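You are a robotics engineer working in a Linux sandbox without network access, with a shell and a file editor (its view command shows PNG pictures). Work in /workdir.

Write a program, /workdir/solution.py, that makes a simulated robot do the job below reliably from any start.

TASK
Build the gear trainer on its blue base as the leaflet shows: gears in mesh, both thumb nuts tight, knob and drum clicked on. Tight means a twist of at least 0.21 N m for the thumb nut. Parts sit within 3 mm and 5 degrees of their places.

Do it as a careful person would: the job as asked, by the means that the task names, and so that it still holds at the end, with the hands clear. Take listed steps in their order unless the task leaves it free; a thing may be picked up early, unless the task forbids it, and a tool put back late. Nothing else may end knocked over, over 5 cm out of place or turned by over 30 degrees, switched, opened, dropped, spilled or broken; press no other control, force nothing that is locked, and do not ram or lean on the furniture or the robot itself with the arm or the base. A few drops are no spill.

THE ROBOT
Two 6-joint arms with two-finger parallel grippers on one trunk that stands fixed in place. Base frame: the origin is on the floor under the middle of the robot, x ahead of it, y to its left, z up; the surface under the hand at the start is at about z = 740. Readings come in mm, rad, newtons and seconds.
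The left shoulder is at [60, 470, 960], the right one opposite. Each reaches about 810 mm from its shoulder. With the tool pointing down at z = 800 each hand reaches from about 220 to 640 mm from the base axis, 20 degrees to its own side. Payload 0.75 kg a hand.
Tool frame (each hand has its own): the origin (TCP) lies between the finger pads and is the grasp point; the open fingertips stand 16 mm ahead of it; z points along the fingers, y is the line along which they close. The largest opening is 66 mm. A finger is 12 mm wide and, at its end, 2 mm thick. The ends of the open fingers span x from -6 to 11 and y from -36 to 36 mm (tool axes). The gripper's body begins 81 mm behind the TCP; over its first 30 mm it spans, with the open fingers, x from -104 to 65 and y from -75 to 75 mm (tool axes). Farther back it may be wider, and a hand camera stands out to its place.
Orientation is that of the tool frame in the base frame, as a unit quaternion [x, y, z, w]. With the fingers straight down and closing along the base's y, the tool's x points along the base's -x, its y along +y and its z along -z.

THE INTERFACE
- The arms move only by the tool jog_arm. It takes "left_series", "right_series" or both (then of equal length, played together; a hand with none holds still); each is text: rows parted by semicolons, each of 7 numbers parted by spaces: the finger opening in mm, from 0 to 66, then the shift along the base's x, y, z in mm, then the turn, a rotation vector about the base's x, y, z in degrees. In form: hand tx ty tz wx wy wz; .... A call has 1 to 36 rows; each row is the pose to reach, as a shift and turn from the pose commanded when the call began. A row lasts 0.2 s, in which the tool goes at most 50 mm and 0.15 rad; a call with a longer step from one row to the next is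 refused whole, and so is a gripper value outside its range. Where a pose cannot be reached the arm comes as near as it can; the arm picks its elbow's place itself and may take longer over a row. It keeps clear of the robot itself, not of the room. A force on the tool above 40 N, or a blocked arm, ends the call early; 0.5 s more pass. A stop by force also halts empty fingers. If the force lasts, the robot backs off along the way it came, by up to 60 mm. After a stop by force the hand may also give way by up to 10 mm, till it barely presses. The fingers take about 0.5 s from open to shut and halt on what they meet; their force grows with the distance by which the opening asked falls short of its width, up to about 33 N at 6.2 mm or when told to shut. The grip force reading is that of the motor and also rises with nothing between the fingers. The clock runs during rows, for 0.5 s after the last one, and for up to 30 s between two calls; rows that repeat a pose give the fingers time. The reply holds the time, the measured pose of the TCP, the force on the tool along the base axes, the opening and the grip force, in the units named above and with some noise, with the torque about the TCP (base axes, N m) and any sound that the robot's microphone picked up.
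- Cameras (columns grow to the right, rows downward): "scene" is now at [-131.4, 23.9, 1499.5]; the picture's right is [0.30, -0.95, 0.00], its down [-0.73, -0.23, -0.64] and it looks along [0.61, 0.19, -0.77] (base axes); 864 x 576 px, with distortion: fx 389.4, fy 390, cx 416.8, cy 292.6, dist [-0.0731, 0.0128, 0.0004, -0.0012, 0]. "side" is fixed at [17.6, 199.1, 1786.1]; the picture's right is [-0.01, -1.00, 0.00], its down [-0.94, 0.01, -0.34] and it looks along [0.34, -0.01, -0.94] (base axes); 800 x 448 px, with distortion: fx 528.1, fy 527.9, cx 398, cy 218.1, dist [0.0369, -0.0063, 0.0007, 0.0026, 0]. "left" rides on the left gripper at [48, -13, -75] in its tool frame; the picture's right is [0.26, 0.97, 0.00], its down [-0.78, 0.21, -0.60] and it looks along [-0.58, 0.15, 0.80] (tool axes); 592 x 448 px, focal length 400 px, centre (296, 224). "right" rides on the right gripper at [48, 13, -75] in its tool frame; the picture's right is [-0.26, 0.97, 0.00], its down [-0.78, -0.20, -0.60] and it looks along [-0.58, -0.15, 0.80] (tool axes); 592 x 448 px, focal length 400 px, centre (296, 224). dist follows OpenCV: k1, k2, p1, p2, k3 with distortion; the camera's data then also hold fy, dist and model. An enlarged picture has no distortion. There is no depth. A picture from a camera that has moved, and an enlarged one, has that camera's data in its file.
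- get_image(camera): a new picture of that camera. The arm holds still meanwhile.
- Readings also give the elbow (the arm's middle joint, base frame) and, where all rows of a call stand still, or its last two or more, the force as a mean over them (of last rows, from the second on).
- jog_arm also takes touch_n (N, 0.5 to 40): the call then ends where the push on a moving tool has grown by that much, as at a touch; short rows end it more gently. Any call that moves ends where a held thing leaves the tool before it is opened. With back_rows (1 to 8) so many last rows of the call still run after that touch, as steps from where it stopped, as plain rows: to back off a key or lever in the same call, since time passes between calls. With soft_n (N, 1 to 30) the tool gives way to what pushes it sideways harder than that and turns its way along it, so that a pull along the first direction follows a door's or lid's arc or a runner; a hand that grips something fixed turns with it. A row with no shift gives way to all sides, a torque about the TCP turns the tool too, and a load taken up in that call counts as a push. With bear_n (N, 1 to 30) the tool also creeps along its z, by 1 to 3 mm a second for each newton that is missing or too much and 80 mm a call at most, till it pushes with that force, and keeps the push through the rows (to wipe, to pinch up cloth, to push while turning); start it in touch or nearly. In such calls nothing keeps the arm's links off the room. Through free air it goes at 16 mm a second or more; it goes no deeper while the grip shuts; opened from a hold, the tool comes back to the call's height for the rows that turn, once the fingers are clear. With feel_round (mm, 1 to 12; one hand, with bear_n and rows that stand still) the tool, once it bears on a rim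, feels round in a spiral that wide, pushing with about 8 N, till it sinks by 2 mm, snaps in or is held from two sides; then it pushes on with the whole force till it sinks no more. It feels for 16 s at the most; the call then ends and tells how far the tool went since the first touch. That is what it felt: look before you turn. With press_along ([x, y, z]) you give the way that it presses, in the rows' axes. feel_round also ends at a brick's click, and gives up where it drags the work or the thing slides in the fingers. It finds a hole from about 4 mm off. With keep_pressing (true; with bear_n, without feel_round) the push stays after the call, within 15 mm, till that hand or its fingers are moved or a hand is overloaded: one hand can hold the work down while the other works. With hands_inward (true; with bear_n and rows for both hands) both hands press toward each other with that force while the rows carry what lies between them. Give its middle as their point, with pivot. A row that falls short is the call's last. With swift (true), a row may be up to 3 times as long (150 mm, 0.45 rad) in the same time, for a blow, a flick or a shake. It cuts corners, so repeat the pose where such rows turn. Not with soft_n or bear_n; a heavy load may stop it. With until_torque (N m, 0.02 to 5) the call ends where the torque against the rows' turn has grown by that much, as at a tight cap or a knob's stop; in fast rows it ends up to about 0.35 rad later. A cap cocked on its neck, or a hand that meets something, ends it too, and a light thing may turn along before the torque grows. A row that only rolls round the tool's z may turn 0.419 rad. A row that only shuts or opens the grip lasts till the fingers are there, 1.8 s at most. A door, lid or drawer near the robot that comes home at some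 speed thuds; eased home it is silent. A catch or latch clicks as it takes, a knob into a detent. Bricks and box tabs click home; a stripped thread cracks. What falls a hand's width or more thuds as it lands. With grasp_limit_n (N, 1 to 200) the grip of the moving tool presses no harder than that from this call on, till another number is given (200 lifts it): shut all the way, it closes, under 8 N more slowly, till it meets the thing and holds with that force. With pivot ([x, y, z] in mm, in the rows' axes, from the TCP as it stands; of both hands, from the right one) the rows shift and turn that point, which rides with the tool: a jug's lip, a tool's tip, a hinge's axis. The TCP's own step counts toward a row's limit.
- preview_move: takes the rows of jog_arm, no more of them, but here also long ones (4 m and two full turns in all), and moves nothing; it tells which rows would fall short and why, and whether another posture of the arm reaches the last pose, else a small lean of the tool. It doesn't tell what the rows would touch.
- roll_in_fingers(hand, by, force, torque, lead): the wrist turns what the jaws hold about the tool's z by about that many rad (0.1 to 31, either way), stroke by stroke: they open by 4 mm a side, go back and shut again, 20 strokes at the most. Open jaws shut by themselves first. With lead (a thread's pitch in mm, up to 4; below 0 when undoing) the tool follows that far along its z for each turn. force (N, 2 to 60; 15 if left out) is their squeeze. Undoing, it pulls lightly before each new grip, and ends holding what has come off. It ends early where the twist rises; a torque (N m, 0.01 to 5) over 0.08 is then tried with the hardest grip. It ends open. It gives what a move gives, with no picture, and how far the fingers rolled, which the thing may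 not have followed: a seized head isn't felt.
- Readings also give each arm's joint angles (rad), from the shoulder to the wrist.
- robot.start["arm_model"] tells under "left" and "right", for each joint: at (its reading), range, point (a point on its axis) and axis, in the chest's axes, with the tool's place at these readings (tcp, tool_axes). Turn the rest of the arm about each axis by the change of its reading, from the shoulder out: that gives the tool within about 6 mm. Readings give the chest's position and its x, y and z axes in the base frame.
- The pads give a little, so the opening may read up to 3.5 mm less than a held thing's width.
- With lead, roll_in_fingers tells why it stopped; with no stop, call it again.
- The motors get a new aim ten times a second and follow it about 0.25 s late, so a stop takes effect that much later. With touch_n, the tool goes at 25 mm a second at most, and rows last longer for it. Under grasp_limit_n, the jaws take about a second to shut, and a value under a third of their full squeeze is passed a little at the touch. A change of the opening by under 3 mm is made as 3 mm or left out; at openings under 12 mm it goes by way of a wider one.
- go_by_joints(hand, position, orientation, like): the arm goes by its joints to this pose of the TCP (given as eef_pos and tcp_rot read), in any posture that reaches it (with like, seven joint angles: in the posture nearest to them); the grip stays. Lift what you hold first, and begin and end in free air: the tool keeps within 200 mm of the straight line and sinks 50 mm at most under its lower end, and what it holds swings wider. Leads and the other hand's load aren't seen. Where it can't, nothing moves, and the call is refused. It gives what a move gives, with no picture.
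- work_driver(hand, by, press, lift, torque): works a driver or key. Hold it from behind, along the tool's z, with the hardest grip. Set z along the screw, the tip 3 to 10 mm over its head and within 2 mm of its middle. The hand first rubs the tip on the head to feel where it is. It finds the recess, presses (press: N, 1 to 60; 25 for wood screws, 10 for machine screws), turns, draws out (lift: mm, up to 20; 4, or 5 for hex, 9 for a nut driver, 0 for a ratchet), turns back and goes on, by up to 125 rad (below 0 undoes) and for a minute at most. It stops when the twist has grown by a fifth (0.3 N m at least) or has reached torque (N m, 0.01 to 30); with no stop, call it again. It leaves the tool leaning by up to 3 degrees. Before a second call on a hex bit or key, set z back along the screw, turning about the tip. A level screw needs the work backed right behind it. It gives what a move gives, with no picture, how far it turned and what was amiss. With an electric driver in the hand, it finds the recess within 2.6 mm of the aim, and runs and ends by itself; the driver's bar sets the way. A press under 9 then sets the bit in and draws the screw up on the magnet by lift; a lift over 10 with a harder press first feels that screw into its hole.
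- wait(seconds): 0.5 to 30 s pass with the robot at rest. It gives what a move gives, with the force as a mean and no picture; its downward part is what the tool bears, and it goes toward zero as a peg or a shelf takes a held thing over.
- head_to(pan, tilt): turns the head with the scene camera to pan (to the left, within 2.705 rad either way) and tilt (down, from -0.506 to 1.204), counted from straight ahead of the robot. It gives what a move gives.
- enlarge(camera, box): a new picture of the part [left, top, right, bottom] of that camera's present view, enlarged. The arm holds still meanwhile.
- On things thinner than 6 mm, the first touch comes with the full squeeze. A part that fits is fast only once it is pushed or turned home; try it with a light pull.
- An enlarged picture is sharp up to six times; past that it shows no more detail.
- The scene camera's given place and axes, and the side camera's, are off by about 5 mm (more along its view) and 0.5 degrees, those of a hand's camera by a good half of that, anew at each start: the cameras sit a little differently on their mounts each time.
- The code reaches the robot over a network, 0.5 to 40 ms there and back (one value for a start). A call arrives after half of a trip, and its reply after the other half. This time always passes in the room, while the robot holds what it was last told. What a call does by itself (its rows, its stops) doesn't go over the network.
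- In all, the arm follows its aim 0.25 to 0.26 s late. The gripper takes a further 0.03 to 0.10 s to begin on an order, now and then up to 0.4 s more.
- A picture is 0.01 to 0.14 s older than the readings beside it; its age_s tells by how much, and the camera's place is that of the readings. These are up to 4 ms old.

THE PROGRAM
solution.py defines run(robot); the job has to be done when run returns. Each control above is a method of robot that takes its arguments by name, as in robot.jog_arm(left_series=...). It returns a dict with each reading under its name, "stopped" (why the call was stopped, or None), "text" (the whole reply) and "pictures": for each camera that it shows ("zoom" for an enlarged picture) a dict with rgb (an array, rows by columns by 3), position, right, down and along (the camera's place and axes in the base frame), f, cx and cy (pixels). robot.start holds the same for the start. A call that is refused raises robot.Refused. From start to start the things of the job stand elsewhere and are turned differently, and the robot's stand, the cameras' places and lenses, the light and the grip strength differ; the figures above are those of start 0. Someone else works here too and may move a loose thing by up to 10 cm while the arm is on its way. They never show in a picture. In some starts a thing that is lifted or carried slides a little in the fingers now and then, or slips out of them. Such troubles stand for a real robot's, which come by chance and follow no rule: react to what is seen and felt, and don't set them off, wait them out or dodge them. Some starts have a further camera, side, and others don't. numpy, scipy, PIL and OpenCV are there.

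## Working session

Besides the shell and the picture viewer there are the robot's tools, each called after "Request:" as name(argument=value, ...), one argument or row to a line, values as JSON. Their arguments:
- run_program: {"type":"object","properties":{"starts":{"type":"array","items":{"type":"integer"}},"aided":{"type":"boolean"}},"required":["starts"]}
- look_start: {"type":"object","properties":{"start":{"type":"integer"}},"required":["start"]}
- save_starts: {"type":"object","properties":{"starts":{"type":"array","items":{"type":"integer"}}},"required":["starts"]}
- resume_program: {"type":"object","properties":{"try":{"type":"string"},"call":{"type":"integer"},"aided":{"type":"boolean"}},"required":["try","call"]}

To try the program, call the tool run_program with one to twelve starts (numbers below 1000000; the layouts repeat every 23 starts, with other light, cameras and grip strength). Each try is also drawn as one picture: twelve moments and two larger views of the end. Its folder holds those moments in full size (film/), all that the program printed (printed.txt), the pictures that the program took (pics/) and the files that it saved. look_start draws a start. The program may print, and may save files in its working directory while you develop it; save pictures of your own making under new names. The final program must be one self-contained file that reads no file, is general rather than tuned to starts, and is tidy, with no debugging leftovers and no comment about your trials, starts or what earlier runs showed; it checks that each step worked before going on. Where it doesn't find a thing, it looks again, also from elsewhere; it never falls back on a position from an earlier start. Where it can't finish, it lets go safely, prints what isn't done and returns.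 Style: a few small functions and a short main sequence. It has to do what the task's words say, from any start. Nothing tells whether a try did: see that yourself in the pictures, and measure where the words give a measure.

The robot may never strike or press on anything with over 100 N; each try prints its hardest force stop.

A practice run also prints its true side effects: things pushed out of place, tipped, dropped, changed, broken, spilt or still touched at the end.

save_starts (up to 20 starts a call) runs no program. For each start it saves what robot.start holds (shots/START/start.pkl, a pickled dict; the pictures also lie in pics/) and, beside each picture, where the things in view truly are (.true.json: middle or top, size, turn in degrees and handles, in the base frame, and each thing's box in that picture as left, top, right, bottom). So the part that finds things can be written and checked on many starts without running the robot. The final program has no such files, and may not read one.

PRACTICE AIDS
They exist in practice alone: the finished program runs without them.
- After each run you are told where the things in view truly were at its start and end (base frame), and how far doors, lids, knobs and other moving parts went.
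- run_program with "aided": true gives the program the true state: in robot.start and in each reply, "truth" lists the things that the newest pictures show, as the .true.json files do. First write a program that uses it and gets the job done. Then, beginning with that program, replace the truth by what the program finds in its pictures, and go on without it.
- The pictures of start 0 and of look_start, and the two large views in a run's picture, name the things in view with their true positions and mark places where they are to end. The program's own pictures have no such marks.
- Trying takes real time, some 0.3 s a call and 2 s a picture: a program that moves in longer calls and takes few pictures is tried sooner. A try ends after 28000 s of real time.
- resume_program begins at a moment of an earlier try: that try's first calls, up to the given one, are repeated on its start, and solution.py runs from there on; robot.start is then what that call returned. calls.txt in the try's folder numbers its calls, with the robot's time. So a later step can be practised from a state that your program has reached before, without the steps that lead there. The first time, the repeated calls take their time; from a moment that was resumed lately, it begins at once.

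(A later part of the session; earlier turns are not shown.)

```bash
cd /workdir && ls && ls src exp dev runs && wc -l src/* && cat src/a_geometry.py src/b_shapes.py src/b_things.py
```

```text
dev
exp
old
pics
runs
shots
solution.py
src
start0
dev:
__pycache__
build.py
cal2.py
cal3.py
cal4.py
cal5.py
calib.py
calib2.py
cam.py
dbg.py
dbg2.py
hooks.py
kin.py
load.py
load0.py
mont.py
moves.py
offline.py
ov.py
planoff.py

exp:
e1.py
e2.py

runs:
002_start0
003_start0
004_start0
005_start0
006_start0
007_start0
008_start0
009_start4
009_start5
009_start7
010_start2
010_start3
011_start2
012_start0
012_start1
012_start10
012_start11
012_start2
012_start3
012_start4
012_start5
012_start6
012_start7
012_start8
012_start9
013_start0
014_start0
014_start2
015_start2
016_start2

src:
a_geometry.py
b_shapes.py
b_things.py
c_vision.py
d_bench.py
e_arm.py
f_plan.py
g_skills.py
   79 src/a_geometry.py
  117 src/b_shapes.py
   74 src/b_things.py
  241 src/c_vision.py
  195 src/d_bench.py
  223 src/e_arm.py
  171 src/f_plan.py
  129 src/g_skills.py
 1229 total
"""Builds the gear trainer with two soft arms, guided by model-based vision.

Lengths are in mm. Poses are 4 x 4 matrices in the robot's base frame. A part's own frame has its
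origin in the middle of its underside, and z points up when the part is the right way up.
"""
from dataclasses import dataclass, replace
from functools import cache
from itertools import product

import cv2
import numpy as np
from numpy import radians as rad
from numpy.linalg import inv, norm
from scipy.linalg import block_diag
from scipy.spatial import ConvexHull
from scipy.spatial.transform import Rotation

# ---------------------------------------------------------------- geometry

X, Y, Z = np.eye(3)
HANDS = ("left", "right")
SIDE = {"left": -1, "right": 1}
TABLE = 740.0


def turn(vector):
    return cv2.Rodrigues(np.asarray(vector, float))[0]


def turn_of(rotation):
    return Rotation.from_matrix(rotation[:3, :3]).as_rotvec()


def pose(rotation=None, place=(0, 0, 0)):
    result = np.eye(4)
    result[:3, 3] = place
    if rotation is not None:
        result[:3, :3] = rotation
    return result


def shift(x, y, z):
    return pose(place=(x, y, z))


def spin(axis, degrees):
    return pose(turn(axis * rad(degrees)))


def apply(frame, points):
    return np.asarray(points, float) @ frame[:3, :3].T + frame[:3, 3]


def unit(vectors):
    return vectors / np.maximum(norm(vectors, axis=-1, keepdims=True), 1e-9)


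def angle(a, b):
    return np.degrees(np.arctan2(norm(np.cross(a, b)), np.dot(a, b)))


def turn_between(a, b):
    return turn(unit(np.cross(a, b)) * rad(angle(a, b)))


def nudged(frame, step, about):
    """The frame turned by step[3:] about a point and shifted by step[:3]."""
    rotation = turn(step[3:])
    return pose(rotation, about + step[:3] - rotation @ about) @ frame


def step_between(old, new, about):
    change = new @ inv(old)
    return np.r_[apply(change, about) - about, turn_of(change)]


def circle(count, phase=0.0):
    a = np.arange(count) * 2 * np.pi / count + phase
    return np.c_[np.cos(a), np.sin(a), np.zeros(count)]


# ---------------------------------------------------------------- shapes

class Shape:
    """A kind of rigid thing as the cameras see it: edges, round rods, convex solids and colour spots."""

    def __init__(self, name, colour=None, count=1, tilts=(0,), period=0, holds=()):
        self.name, self.colour, self.count = name, colour, count
        self.tilts = tilts                    # in which it can lie, in degrees from upright
        self.period = period                  # the turn after which it looks the same; 0 if it is round
        self.holds = holds                    # where to pinch it: y, z, reach of the fingertips past z, width
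        self.edges = np.zeros((0, 4, 3))      # point, tangent, normals of the two faces
        self.bevels = np.zeros(0)             # by how much each edge is chamfered
        self.rods = []                        # foot, radius, height
        self.solids, self.pieces = [], []     # face planes, and corners, of each convex piece
        self.corners = np.zeros((0, 3))
        self.deck = None                      # height of a flat top that parts can fall on
        self.spots = np.zeros((0, 2, 3))      # points that have its colour, and their normals

    @property
    def heart(self):
        return (self.spots[:, 0] if len(self.spots) else self.corners).mean(0)

    def add_edges(self, points, tangent, one, other, bevel=0.0):
        self.edges = np.concatenate([self.edges, np.stack(np.broadcast_arrays(points, tangent, one, other), 1)])
        self.bevels = np.r_[self.bevels, [bevel] * len(points)]
        return self

    def line(self, a, b, one, other, gap=2.0):
        a, b = np.asarray(a, float), np.asarray(b, float)
        count = int(norm(b - a) / gap + 0.77) or 1
        along = (np.arange(count)[:, None] + 0.5) / count
        return self.add_edges(a + along * (b - a), unit(b - a), one, other)

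    def outline(self, points, normal, gap=2.0):
        for a, b in zip(points, np.roll(points, -1, 0)):
            self.line(a, b, normal, normal, gap)
        return self

    def paint(self, points, normal):
        self.spots = np.concatenate([self.spots, np.stack(np.broadcast_arrays(points, normal), 1)])
        return self

    def solid(self, points):
        points = np.asarray(points, float)
        self.solids.append(np.unique(ConvexHull(points).equations.round(5), axis=0))
        self.pieces.append(points)
        self.corners = np.concatenate(self.pieces)
        return self

    def drum(self, radius, low, high, at=(0, 0, 0)):
        ring = circle(12) * radius + at
        return self.solid(np.r_[ring + low * Z, ring + high * Z])

    def box(self, low, high, gap=None):
        """A box; with a gap, its edges are sampled too, all but those of its underside."""
        corners = np.array(list(product(*zip(low, high))), float)
        middle = corners.mean(0)
        for a, b in product(corners, repeat=2) if gap else ():
            if np.count_nonzero(b - a) == 1 and (b - a).sum() > 0 and b[2] > low[2]:
                faces = np.diag(np.sign(a - middle))[a == b]
                self.line(a, b, *faces, gap)
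        return self.solid(corners)

    def rings(self, profile, at=(0, 0, 0)):
        """The corner circles of a turned profile that runs anticlockwise in (radius, height, chamfer)."""
        profile = np.array(profile, float)
        normals = unit(np.diff(profile[:, :2], axis=0) @ [[0, -1], [1, 0]])
        for (radius, height, bevel), one, other in zip(profile[1:-1], normals, normals[1:]):
            out = circle(int(radius * 2.5 + 12.1))
            if one[0] * other[1] < one[1] * other[0]:       # a hollow corner shows with its wall
                one = other = max(one, other, key=lambda n: abs(n[0]))
            self.add_edges(out * radius + height * Z + at, np.cross(Z, out),
                           out * one[0] + one[1] * Z, out * other[0] + other[1] * Z, bevel)
        return self

    def turned(self, profile, at=(0, 0, 0), painted=True):
        for (r0, z0, _), (r1, z1, _) in zip(profile, profile[1:]):
            if r0 == r1 and z1 > z0:
                self.rods.append((np.add(at, z0 * Z), r0, z1 - z0))
                self.drum(r0, z0, z1, at)
                for height in np.linspace(z0, z1, int((z1 - z0) / 6) + 3)[1:-1] if painted else ():
                    self.paint(circle(10) * r0 + height * Z + at, circle(10))
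            elif z0 == z1 and abs(r0 - r1) > 3 and painted:
                self.paint(circle(20) * (r0 + r1) / 2 + z0 * Z + at, Z * np.sign(r0 - r1))
        return self.rings(profile, at)

    def hole(self, at, radius, bevel):
        return self.rings([(radius + 9, 0, 0), (radius, 0, bevel), (radius, -9, 0)], at)

    def gear(self, teeth, low, high):
        pitch = 1.5 * teeth
        tooth = np.array([(-4.2, -2.3), (0, -2.3), (2.45, -1), (2.45, 1), (0, 2.3), (-4.2, 2.3)]) + (pitch, 0)
        rim = np.concatenate([out * tooth[:, :1] + np.cross(Z, out) * tooth[:, 1:] for out in circle(teeth)])
        for height, normal in ((low, -Z), (high, Z)):
            self.outline(rim + height * Z, normal, 4.0)
            self.paint(circle(teeth) * (pitch - 5) + height * Z, normal)
        self.paint(circle(teeth) * (pitch + 2) + (low + high) / 2 * Z, circle(teeth))
        return self.drum(pitch + 2, low, high)


@dataclass(eq=False)
class Thing:
    shape: Shape
    frame: np.ndarray
    loose: bool = False

    @property
    def heart(self):
        return apply(self.frame, self.shape.heart)

    @property
    def tilt(self):
        return angle(self.frame[:3, 2], Z)


# ---------------------------------------------------------------- the kit

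PITCH, STUD = 48.0, 104.0       # from the middle of the base to the outer shafts and to the studs


def bolted_block(shape, x, y, z):
    shape.deck = z
    shape.box((-x, -y, 0), (x, y, z), 3.0).box((-12, y, 0), (12, y + 22, 3), 3.0)
    return shape.box((-12, -y - 22, 0), (12, -y, 3), 3.0)


def base_shape():
    shape = bolted_block(Shape("base", "blue"), 45, 125, 16)
    for y in (-PITCH, 0, PITCH):
        mark = np.array([(-4.15, -9.15, 0), (4.15, -9.15, 0), (4.15, 9.15, 0), (-4.15, 9.15, 0)])
        shape.hole((0, y, 16), 9.15, 0).outline(mark + (-37.8, y, 16), Z, 1.0)
    for y in (-STUD, STUD):
        shape.turned([(4, 16, 0), (4, 83.3, 0.9), (0, 83.3, 0)], (0, y, 0), painted=False)
    return shape.paint(list(product((-22, 22), range(-120, 121, 20), [16])), Z)


def rack_shape():
    shape = bolted_block(Shape("rack"), 70, 60, 20.5)
    for x, y in RACK_HOLES:
        shape.hole((x, y, 20.5), 6.5, 0)
    return shape


def leaflet_shape():
    face = np.array([(0, -211, 1), (0, 211, 1), (152, 211, 262), (152, -211, 262)], float)
    return Shape("leaflet").outline(face, unit(Z - 1.7 * X), 4.0).solid(np.r_[face, face[:2] + 304 * X])


def bridge_shape():
    holds = [(y, 5, 3, 36) for y in (0, -24, 24, -76, 76)]
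    shape = Shape("bridge", "grey", period=180, holds=holds).box((-18, -120, 0), (18, 120, 10), 3.0)
    for y, radius in ((-STUD, 4.45), (-PITCH, 9.3), (0, 9.3), (PITCH, 9.3), (STUD, 4.45)):
        shape.hole((0, y, 10), radius, 0.65)
    return shape.paint(list(product((-13, 13), range(-110, 111, 20), [10])), Z)


def shaft_shape(name, colour, length, tilts, period):
    holds = [(0, length - 11, 8, 12)] + [(0, 42, 7, 20)] * (colour == "red")
    profile = [(0, 0, 0), (6, 0, 1.1), (6, 16, 0), (10, 16, 0.8), (10, 50.4, 0.8), (6, 50.4, 0), (6, length, 1.1),
               (0, length, 0)]
    return Shape(name, colour, 1, tilts, period, holds).turned(profile, painted=False)


def flanged_shape(name, colour, count, bore, step, flange, height, bevel):
    profile = [(bore, 5, 0), (bore, 0, 1.1), (9, 0, 0.85), (9, step, 0), (flange, step, bevel), (flange, height, bevel),
               (bore, height, 1.1), (bore, height - 5, 0)]
    holds = [(0, (step + height) / 2, 2.7 if step > 5 else 5.5, 2 * flange)]
    return Shape(name, colour, count, (0, 90, 180), 0, holds).turned(profile)


def cap_shape(name, colour, radius):
    profile = [(6, 5, 0), (6, 0, 1), (radius, 0, 0.65), (radius, 17, 1.1), (0, 17, 0)]
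    return Shape(name, colour, 1, (0, 90, 180), 0, [(0, 9, 5.5, 2 * radius)]).turned(profile)


RACK_HOLES = ((45, 0), (-45, 38), (-45, -38))
BASE, RACK, LEAFLET, BRIDGE = base_shape(), rack_shape(), leaflet_shape(), bridge_shape()
BUSH = flanged_shape("bush", "brass", 6, 6.2, 9, 13, 17, 0.75)
NUT = flanged_shape("thumb nut", "grey", 2, 4.35, 5, 14, 14, 0.35)
WHITE = shaft_shape("white gear", "grey", 72, (0, 36, 126), 90).gear(20, 19, 28.6).gear(12, 34, 43.8)
RED = shaft_shape("red gear", "red", 85, (0, 104, 76), 30).gear(12, 19, 28.6)
GREEN = shaft_shape("green gear", "green", 85, (0, 52, 124), 18).gear(20, 34, 43.8)
PILLAR = Shape("pillar", "black", 2, (0, 90), 0, [(0, 33, 8, 20)]).turned(
    [(4.4, 5, 0), (4.4, 0, 1.5), (10, 0, 0.45), (10, 43, 0.45), (4.4, 43, 1.5), (4.4, 38, 0)])
KNOB, DRUM = cap_shape("knob", "red", 21), cap_shape("drum", "green", 16)
GEARS = (WHITE, RED, GREEN)
PARTS = (BUSH, *GEARS, PILLAR, BRIDGE, NUT, KNOB, DRUM)
```

```bash
cd /workdir && cat src/c_vision.py src/d_bench.py
```

```text
# ---------------------------------------------------------------- seeing

def ramp(values, low, high):
    return np.clip((values - low) / (high - low), 0, 1)


class View:
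    """A picture with its camera's pose, and the maps that shapes are matched against."""

    def __init__(self, picture, frame, table_colour=None):
        self.rgb, self.frame, self.table_colour = picture["rgb"].astype(np.float32), frame, table_colour
        if table_colour is None:
            some = self.rgb[::4, ::4].reshape(-1, 3)
            self.table_colour = np.median(some[some.sum(1) >= np.percentile(some.sum(1), 75)], axis=0) + 6
        self.f, self.centre = picture["f"], np.array([picture["cx"], picture["cy"]])
        self.size = np.array(self.rgb.shape[1::-1])
        self.tone = cv2.GaussianBlur(np.sqrt(self.rgb + 8) * 16, (0, 0), 0.7)
        self.maps = {}

    @property
    def eye(self):
        return self.frame[:3, 3]

    def pixels(self, points):
        seen = (points - self.eye) @ self.frame[:3, :3]
        return seen[..., :2] / np.maximum(seen[..., 2:], 1) * self.f + self.centre

    def at_height(self, pixels, height):
        flat = (np.asarray(pixels, float) - self.centre) / self.f
        rays = np.concatenate([flat, np.ones_like(flat[..., :1])], -1) @ self.frame[:3, :3].T
        return self.eye + rays * (height - self.eye[2]) / np.minimum(rays[..., 2:], -0.01)

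    def inside(self, pixels, border=3):
        return ((pixels > border) & (pixels < self.size - 1 - border)).all(-1)

    def scale(self, point):
        """Pixels to the millimetre at a point."""
        return self.f / max((point - self.eye) @ self.frame[:3, 2], 20)

    def directions(self, blur):
        """Edge directions as doubled-angle vectors: of length 1 on an edge, 0 on a plain surface."""
        if blur not in self.maps:
            tone = cv2.GaussianBlur(self.tone, (0, 0), max(blur * 0.6, 0.5))
            gx, gy = (cv2.Sobel(tone, -1, *order) / 8 for order in ((1, 0), (0, 1)))
            xx, yy, xy = (gx * gx).sum(2), (gy * gy).sum(2), (gx * gy).sum(2)
            doubled = np.dstack([xx - yy, 2 * xy]) / (xx + yy + 9 / max(blur, 1))[..., None]
            self.maps[blur] = cv2.GaussianBlur(doubled, (0, 0), max(blur * 0.6, 0.3))
        return self.maps[blur]

    def colour(self, name):
        """How much each pixel has the named colour, judged against the colour of the table."""
        if name not in self.maps:
            tint = np.log((cv2.GaussianBlur(self.rgb, (0, 0), 1.2) + 6) / np.float32(self.table_colour))
            r, g, b = tint.transpose(2, 0, 1)
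            bare = np.float32((abs(b - r) < 0.09) & (abs(r - g) < 0.06) & (abs(r) < 0.4))
            cool = b - r - cv2.blur(bare * (b - r), (151, 151)) / (cv2.blur(bare, (151, 151)) + 0.02)
            self.maps.update({
                "blue": ramp(b - r, 0.45, 0.65) * ramp(b - g, 0.1, 0.2),
                "brass": ramp(g - b, 0.15, 0.35) * ramp(r - g, -0.1, 0) * ramp(r - g, 0.45, 0.3),
                "red": ramp(r - g, 0.35, 0.6),
                "green": ramp(g - r, 0.25, 0.5) * ramp(g - b, 0, 0.12),
                "black": ramp(np.maximum(r, b), -0.75, -1.05) * ramp(g, -0.75, -1.05),
                "grey": ramp(cool, 0.025, 0.08) * ramp(cool, 0.55, 0.4) * ramp(r, -1.1, -0.75),
            })
        return self.maps[name]


def camera_frame(picture):
    axes = Rotation.from_matrix(np.c_[picture["right"], picture["down"], picture["along"]])
    return pose(axes.as_matrix(), picture["position"])


def sample(image, pixels):
    pixels = np.asarray(pixels, np.float32)
    grid = pixels.reshape(len(pixels), -1, 2)
    values = cv2.remap(image, grid[..., 0], grid[..., 1], cv2.INTER_LINEAR, borderMode=cv2.BORDER_REPLICATE)
    return values.reshape(pixels.shape[:-1] + image.shape[2:])


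def pierce(planes, starts, rays):
    """Where rays enter and leave a convex solid, in ray lengths. They miss it if they leave first."""
    slope = rays @ planes[:, :3].T
    meets = -(planes[:, 3] + starts @ planes[:, :3].T) / np.where(abs(slope) < 1e-9, 1e-9, slope)
    return np.where(slope <= -1e-9, meets, 0).max(-1), np.where(slope > -1e-9, meets, np.inf).min(-1)


def hidden(eye, points, things, margin=0.0):
    """Which of the points the things hide from the eye."""
    result = np.zeros(len(points), bool)
    for thing in things:
        back = inv(thing.frame)
        start = apply(back, eye)
        rays = apply(back, points) - start
        for planes in thing.shape.solids:
            enters, leaves = pierce(planes - (0, 0, 0, margin), start, rays)
            result |= (enters < leaves) & (enters < 1 - (2.5 + margin) / norm(rays, axis=1))
    return result


def showing(view, thing, samples, blockers):
    """Those of a thing's samples (each begins with a point in the thing's frame) that a view shows."""
    samples = samples[view.inside(view.pixels(apply(thing.frame, samples[:, 0])))]
    points = apply(thing.frame, samples[:, 0])
    return samples[~(hidden(view.eye, points, [thing]) | hidden(view.eye, points, blockers, 0.7))]


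def outline_of(shape, eye):
    """The points and tangents of a shape's edges and sides, and whether they face the eye."""
    points, tangents, one, other = shape.edges.transpose(1, 0, 2)
    facing = np.einsum("nij,nj->ni", shape.edges[:, 2:], unit(eye - points))
    upper = (facing[:, 0] > facing[:, 1]) == (facing.sum(1) > 0)        # which side of a chamfer is the outline
    share = np.where(facing.min(1) > 0, abs(one[:, 2]), upper)[:, None]
    pieces = [np.stack([points - shape.bevels[:, None] * (share * one + (1 - share) * other), tangents], 1)]
    shown = [facing.max(1) > 0.08]
    for (foot, radius, height), sign in product(shape.rods, (-1, 1)):
        towards = (eye - foot) * (1, 1, 0)
        cos = radius / max(norm(towards), radius)
        out = unit(towards) * cos + sign * np.cross(Z, unit(towards)) * np.sqrt(1 - cos * cos)
        heights = np.linspace(1.3, height - 1.3, int(height / 1.5 + 0.1))[:, None] * Z
        pieces.append(np.stack(np.broadcast_arrays(foot + out * radius + heights, Z), 1))
        shown.append(np.full(len(heights), cos < 0.8))
    return np.concatenate(pieces), np.concatenate(shown)


def contour(view, thing, blockers):
    """The points and tangents of the edges that a thing shows, in its own frame."""
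    edges, shown = outline_of(thing.shape, apply(inv(thing.frame), view.eye))
    return showing(view, thing, edges[shown], blockers)


def colour_pixels(view, thing, blockers):
    """The pixels at which a thing should show its colour."""
    spots, eye = thing.shape.spots, apply(inv(thing.frame), view.eye)
    spots = spots[(spots[:, 1] * unit(eye - spots[:, 0])).sum(1) > 0.25]
    return view.pixels(apply(thing.frame, showing(view, thing, spots, blockers)[:, 0]))


def project_edges(view, edges, frame):
    """Each edge sample's point, its pixel and the edge's normal in the picture."""
    points = apply(frame, edges[:, 0])
    pixels = view.pixels(points)
    along = unit(view.pixels(apply(frame, edges[:, 0] + 0.1 * edges[:, 1])) - pixels)
    return points, pixels, along @ [[0, 1], [-1, 0]]


def nearest_edges(view, pixels, normals, reach):
    """How far along each normal the picture's best edge lies, and how clear that edge is."""
    offsets = np.arange(-int(2 * reach) - 3, int(2 * reach) + 4)
    lines = pixels[:, None] + offsets[:, None] * normals[:, None]
    along = normals[:, None] @ [[0, 1], [-1, 0]]
    one, middle, other = (sample(view.tone, lines + k * along) for k in (-1, 0, 1))
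    mean = (one + middle + other) / 3
    slope = norm(mean[:, 2:] - mean[:, :-2], axis=2) / 2
    aslant = norm(other - one, axis=2)[:, 2:-2] / 2
    before, here, after = slope[:, :-2], slope[:, 1:-1], slope[:, 2:]
    peaks = (here > before) & (here >= after) & (here > 1.5 * aslant)
    clear = peaks * here ** 2 / (here ** 2 + 16)
    places = offsets[2:-2] + np.clip((before - after) / np.minimum(2 * (before + after - 2 * here), -1e-6), -1, 1)
    best = (clear * here ** 0.3 * np.exp(-(places / reach) ** 2 / 2)).argmax(1)
    rows = np.arange(len(pixels))
    return places[rows, best], clear[rows, best]


def spread(sigmas, axes=np.eye(3)):
    """The covariance of a pose that is known to sigmas (mm and degrees) along the given axes."""
    both = np.kron(np.eye(2), axes[:3, :3])
    return both @ np.diag(np.r_[sigmas[:3], rad(sigmas[3:])] ** 2) @ both.T


@dataclass
class Match:
    thing: Thing
    score: float            # 1 if all edges are where the shape has them
    doubt: np.ndarray = None


def slide(view, thing, span, blockers=()):
    """Slides a thing's outline and colour over the picture, by up to span mm, to where they fit best."""
    edges, spots = contour(view, thing, blockers), colour_pixels(view, thing, blockers)
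    if len(edges) < 12:
        return Match(thing, -1.0)
    edges = edges[np.linspace(0, len(edges) - 1, min(len(edges), 160)).astype(int)]
    points, pixels, normals = project_edges(view, edges, thing.frame)
    scale = view.scale(points.mean(0))
    blur = 2 if span * scale < 30 else 3
    line = np.linspace(-span, span, 2 * int(np.ceil(span * scale / blur)) + 1)
    shifts = np.stack(np.meshgrid(line, line), -1).reshape(-1, 2)
    doubled = np.c_[normals[:, 0] ** 2 - normals[:, 1] ** 2, 2 * normals.prod(1)].astype(np.float32)
    scores = np.einsum("nsk,nk->s", sample(view.directions(blur), pixels[:, None] + shifts * scale), doubled)
    scores /= len(edges) + 10
    if len(spots) > 3:
        scores *= 0.3 + 0.7 * sample(view.colour(thing.shape.colour), spots[:, None] + shifts * scale).mean(0)
    frame = shift(*view.frame[:3, :2] @ shifts[scores.argmax()]) @ thing.frame
    return Match(replace(thing, frame=frame), scores.max())


def fit(views, thing, doubt, blockers=(), prior=None, reaches=(5, 3, 2, 1.5, 1.2)):
    """Refines a thing's pose by the edges in the views. doubt is the prior's covariance, about its heart."""
    prior = prior or thing
    about, spring = prior.heart, inv(doubt)
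    for k, reach in enumerate(np.repeat(reaches, 2)):
        if k % 4 == 0:
            shown = [(view, edges) for view in views if len(edges := contour(view, thing, blockers)) > 8]
        if not shown:
            return Match(thing, 0.0, doubt)
        slopes, errors, clears = [], [], []
        for view, edges in shown:
            points, pixels, normals = project_edges(view, edges, thing.frame)
            error, clear = nearest_edges(view, pixels, normals, reach)
            depth = (points - view.eye) @ view.frame[:3, 2:3]
            push = np.c_[normals * view.f, -((pixels - view.centre) * normals).sum(1)] @ view.frame[:3, :3].T / depth
            slopes.append(np.c_[push, np.cross(points - about, push)])
            errors.append(error)
            clears.append(clear)
        slope, error, clear = map(np.concatenate, (slopes, errors, clears))
        step, pull = np.zeros(6), spring @ step_between(thing.frame, prior.frame, about)
        for width in (reach, reach * 0.6, reach * 0.5):
            weighted = slope.T * clear / (1 + ((error - slope @ step) / width) ** 2) ** 2 / (4 * reach)
            step = np.linalg.solve(weighted @ slope + spring, weighted @ error + pull)
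        thing = replace(thing, frame=nudged(thing.frame, step, about))
    score = np.sum(clear * np.exp(-((error - slope @ step) / 1.5) ** 2)) / (len(error) + 10)
    return Match(thing, score, inv(weighted @ slope + spring))


def with_colour(view, match, blockers):
    """The match, with a lower score as far as the thing's colour is missing."""
    pixels = colour_pixels(view, match.thing, blockers)
    share = sample(view.colour(match.thing.shape.colour), pixels).mean() if len(pixels) > 3 else 0
    return replace(match, score=match.score * ramp(share, 0.1, 0.55))


def best(matches):
    return max(matches, key=lambda match: match.score)


def phases(thing):
    """A gear in each turn about its shaft that looks different; any other thing as it is."""
    turns = np.arange(0, thing.shape.period, 3) if thing.shape in GEARS else [0]
    return [replace(thing, frame=thing.frame @ spin(Z, degrees)) for degrees in turns]


# ---------------------------------------------------------------- the bench

class Failed(Exception):
    """A step didn't work."""


def top_at(things, points):
    """The height of the highest thing over each of the points, or of the table."""
    heights = np.full(points.shape[:-1], TABLE)
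    for thing in things:
        back = inv(thing.frame)
        for planes in thing.shape.solids:
            enters, leaves = pierce(planes, apply(back, points * (1, 1, 0) + 2000 * Z), -back[:3, 2])
            heights = np.where(enters < leaves, np.maximum(heights, 2000 - enters), heights)
    return heights


def lying(shape, tilt, heading, place):
    """A thing at rest on a level surface, with its heart over the given place on that surface."""
    frame = spin(Z, heading) @ spin(X, tilt)
    x, y, _ = apply(frame, shape.heart)
    return Thing(shape, shift(*place - np.array([x, y, apply(frame, shape.corners)[:, 2].min()])) @ frame, True)


def on_ray(view, thing, pixel):
    """The thing shifted level, so that its heart shows at the pixel."""
    return replace(thing, frame=shift(*view.at_height(pixel, thing.heart[2]) - thing.heart) @ thing.frame)


def settle(view, match, blockers, floor=None):
    """Makes a rough match exact: finds a gear's teeth, then fits the pose near to how it lies."""
    height = match.thing.heart[2] if floor is None else floor
    thing = on_ray(view, replace(match.thing, frame=shift(0, 0, height - match.thing.heart[2]) @ match.thing.frame),
                   view.pixels(match.thing.heart))
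    level = thing.tilt < 1 or thing.tilt > 179
    doubt = spread([6, 6, 1, 1, 1, 8] if level else [6, 6, 3, 8, 8, 10])
    if thing.shape in GEARS:
        thing = fit([view], thing, doubt, blockers, reaches=(6, 4)).thing if not level else thing
        thing = best(slide(view, turned, 2.5, blockers) for turned in phases(thing)).thing
    return fit([view], thing, doubt, blockers)


def overlaps(thing, others):
    """Whether a thing would stand inside one of the others."""
    points = apply(thing.frame, (thing.shape.spots[:, 0] + thing.shape.heart) / 2)
    return any(norm(thing.heart - other.heart) < 15 or any(
        (np.c_[apply(inv(other.frame), points), np.ones(len(points))] @ planes.T < -1).all(1).any()
        for planes in other.shape.solids) for other in others)


def disc(width):
    return cv2.getStructuringElement(cv2.MORPH_ELLIPSE, [int(width) | 1] * 2)


def outlines(mask):
    return cv2.findContours(mask, cv2.RETR_EXTERNAL, cv2.CHAIN_APPROX_NONE)[0]


def blobs(view, colour, known=()):
    """The middle, long axis and length (pixels) of each patch of a colour that isn't on a known thing."""
    scale = view.scale(view.at_height(view.size / 2, TABLE))
    mask = (view.colour(colour) > 0.4).astype(np.uint8)
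    for thing in known:
        for piece in thing.shape.pieces:
            hull = cv2.convexHull(np.clip(view.pixels(apply(thing.frame, piece)), -9999, 9999).astype(np.int32))
            cv2.polylines(cv2.fillConvexPoly(mask, hull, 0), [hull], True, 0, int(2 * scale) + 1)
    mask = cv2.morphologyEx(cv2.morphologyEx(mask, cv2.MORPH_OPEN, disc(2.5 * scale)), cv2.MORPH_CLOSE, disc(3 * scale))
    mask = cv2.drawContours(mask, outlines(mask), -1, 1, -1)
    for outline in outlines(cv2.morphologyEx(mask, cv2.MORPH_OPEN, disc((13 if colour == "grey" else 7) * scale))):
        middle, sides, degrees = cv2.minAreaRect(outline)
        degrees += 90 * (sides[1] > sides[0])
        yield np.array(middle), np.array([np.cos(rad(degrees)), np.sin(rad(degrees))]), max(sides)


def recognise(view, shape, blob, floor, blockers):
    """How well, and in which pose, a shape that rests at the floor's height explains a patch of colour."""
    pixel, axis, length = blob
    ends = view.at_height([pixel, pixel + axis], floor)
    across = np.degrees(np.arctan2(*(ends[1] - ends[0])[1::-1])) + 90
    length, size = length / view.scale(ends[0]), np.ptp(shape.spots[:, 0], axis=0).max()
    span = 35 if shape is BRIDGE else max(12, (length - size) / 2)
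    found = Match(None, 0.0)
    for tilt in shape.tilts if 0.45 * size < length < size + 75 else ():
        headings = (across + np.arange(-6, 7, 2) if shape is BRIDGE else range(0, 360, 15) if tilt % 180
                    else range(0, 18, 6) if shape.period else [0])
        guesses = [on_ray(view, lying(shape, tilt, heading, floor * Z), pixel) for heading in headings]
        rough = sorted((slide(view, guess, span, blockers) for guess in guesses), key=lambda match: -match.score)
        match = best(with_colour(view, settle(view, match, blockers, guesses[0].heart[2]), blockers)
                     for match in rough[:2])
        found = best([found, replace(match, score=match.score * (0.9 if tilt and shape not in GEARS else 1))])
        if found.score > 0.6:
            break
    return found


class Bench:
    """What is known about the things on the table, in the frame that the scene camera gives."""

    def __init__(self, robot):
        self.robot, self.things = robot, []
        self.correction = np.eye(4)
        self.whole = robot.get_image(camera="scene")["pictures"]["scene"]
        self.table_colour = np.percentile(self.whole["rgb"][200:330, 330:530], 65, axis=(0, 1))
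        self.base = self.find_base()
        self.things.append(self.base)
        self.rack = self.find_fixture(RACK, (45, 285), (60, 60, 20), 40)
        self.find_fixture(LEAFLET, (215, 30), (150, 330, 300), 110)

    def zoom(self, middle, half):
        """An enlarged scene picture that holds a box standing on the table."""
        corners = np.array(list(product((-1, 1), (-1, 1), (0, 1)))) * half + (*middle[:2], TABLE)
        view = View(self.whole, self.correction @ camera_frame(self.whole))
        flat = (view.pixels(corners) - view.centre) / view.f
        bend = self.whole.get("dist", [0])[0] * np.minimum((flat ** 2).sum(1, keepdims=True), 1.5)
        pixels = np.clip(flat * (1 + bend) * view.f + view.centre, 0, view.size).astype(int)
        picture = self.robot.enlarge(camera="scene", box=[*pixels.min(0).tolist(), *pixels.max(0).tolist()])
        picture = picture["pictures"]["zoom"]
        return View(picture, self.correction @ camera_frame(picture), self.table_colour)

    def bare_table(self, view):
        """The colour of the table round the base."""
        points = apply(self.base.frame, [(x, y, 0) for x in range(-120, 121, 15) for y in range(-180, 181, 15)])
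        points = points[view.inside(view.pixels(points)) & ~hidden(view.eye, points, self.things, 8)]
        return np.median(sample(view.rgb, view.pixels(points)[None])[0], axis=0) + 6

    def find_base(self):
        """Finds the base, and corrects the scene camera's pose by the base's size and levelness."""
        whole = View(self.whole, camera_frame(self.whole), self.table_colour)
        places = [whole.at_height(pixel, TABLE + 16) for pixel, _, length in blobs(whole, "blue") if length > 50]
        for place in sorted(places, key=lambda place: norm(place - (450, 0, TABLE)))[:4]:
            view = self.zoom(place, (70, 170, 90))
            rough = best(slide(view, lying(BASE, 0, heading, place - 16 * Z), 25) for heading in range(-30, 31, 2))
            match = fit([view], rough.thing, spread([20, 20, 20, 0.5, 0.5, 5]), reaches=(8, 5, 3, 2, 1.5, 1.2))
            if match.score > 0.4:
                seen = match.thing.frame
                level = pose(turn_between(seen[:3, 2], Z) @ seen[:3, :3], view.at_height(view.pixels(seen[:3, 3]), TABLE))
                self.correction = level @ inv(seen)
                self.base, view.frame = Thing(BASE, level), self.correction @ view.frame
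                self.things = [self.base]
                self.table_colour = self.bare_table(view)
                return self.things.pop()
        raise Failed("the blue base isn't to be seen")

    def find_fixture(self, shape, near, half, span):
        place = apply(self.base.frame, (*near, 0))
        view = self.zoom(place + (half[0] - 60) * X, np.add(half, (40, 40, 0)))
        guesses = [Thing(shape, self.base.frame @ shift(*near, 0) @ spin(Z, heading)) for heading in range(-12, 13, 2)]
        rough = best(slide(view, guess, span, [self.base]) for guess in guesses)
        match = settle(view, rough, [self.base], guesses[0].heart[2])
        self.things.append(match.thing)
        return match.thing

    def loose(self, shape=None):
        return [thing for thing in self.things if thing.loose and shape in (None, thing.shape)]

    def missing(self, shape):
        return shape.count - sum(thing.shape is shape for thing in self.things)

    def survey(self):
        """Finds all loose parts anew in the scene camera's pictures."""
        self.things = [thing for thing in self.things if not thing.loose]
        y = self.base.frame[1, 3]
        self.search([self.zoom((x, y + aside), (140, 165, 70)) for x in (340, 610) for aside in (-310, 0, 310)])

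    def search(self, views, blockers=()):
        """Adds the missing parts that the views show."""
        for sure, colour in product((True, False), ("brass", "red", "green", "black", "grey")):
            known = [thing for thing in self.things if thing.shape.deck is None or (thing.shape, colour) == (RACK, "grey")]
            wanted = any(shape.colour == colour and self.missing(shape) for shape in PARTS)
            patches = [(view, blob) for view in views if wanted for blob in blobs(view, colour, [*known, *blockers])]
            matches = []
            for view, blob in sorted(patches, key=lambda patch: abs(patch[1][0] / patch[0].size - 0.5).max()):
                matches += self.explain(view, blob, colour, [*self.things, *blockers])
                self.accept(matches, 0.55)
            self.accept(matches, 0.55 if sure else 0.3)

    def explain(self, view, blob, colour, blockers):
        """The matches of the missing parts with a patch of colour."""
        place = view.at_height(blob[0], TABLE)
        covers = [thing for thing in self.things if hidden(view.eye, place[None], [thing], 1)[0]]
        if (not 215 < place[0] < 800 or abs(place[1] - self.base.frame[1, 3]) > 500
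                or any(thing.shape.colour == colour for thing in covers)):
            return []
        floors = [TABLE] + [TABLE + thing.shape.deck for thing in covers if thing.shape.deck]
        return [recognise(view, shape, blob, floor, blockers) for floor in floors
                for shape in PARTS if shape.colour == colour and self.missing(shape)]

    def accept(self, matches, least):
        for match in sorted(matches, key=lambda match: -match.score):
            if (match.score > least and self.missing(match.thing.shape)
                    and not overlaps(match.thing, self.things)):
                self.things.append(match.thing)
                match.thing.score = match.score  #dev
```

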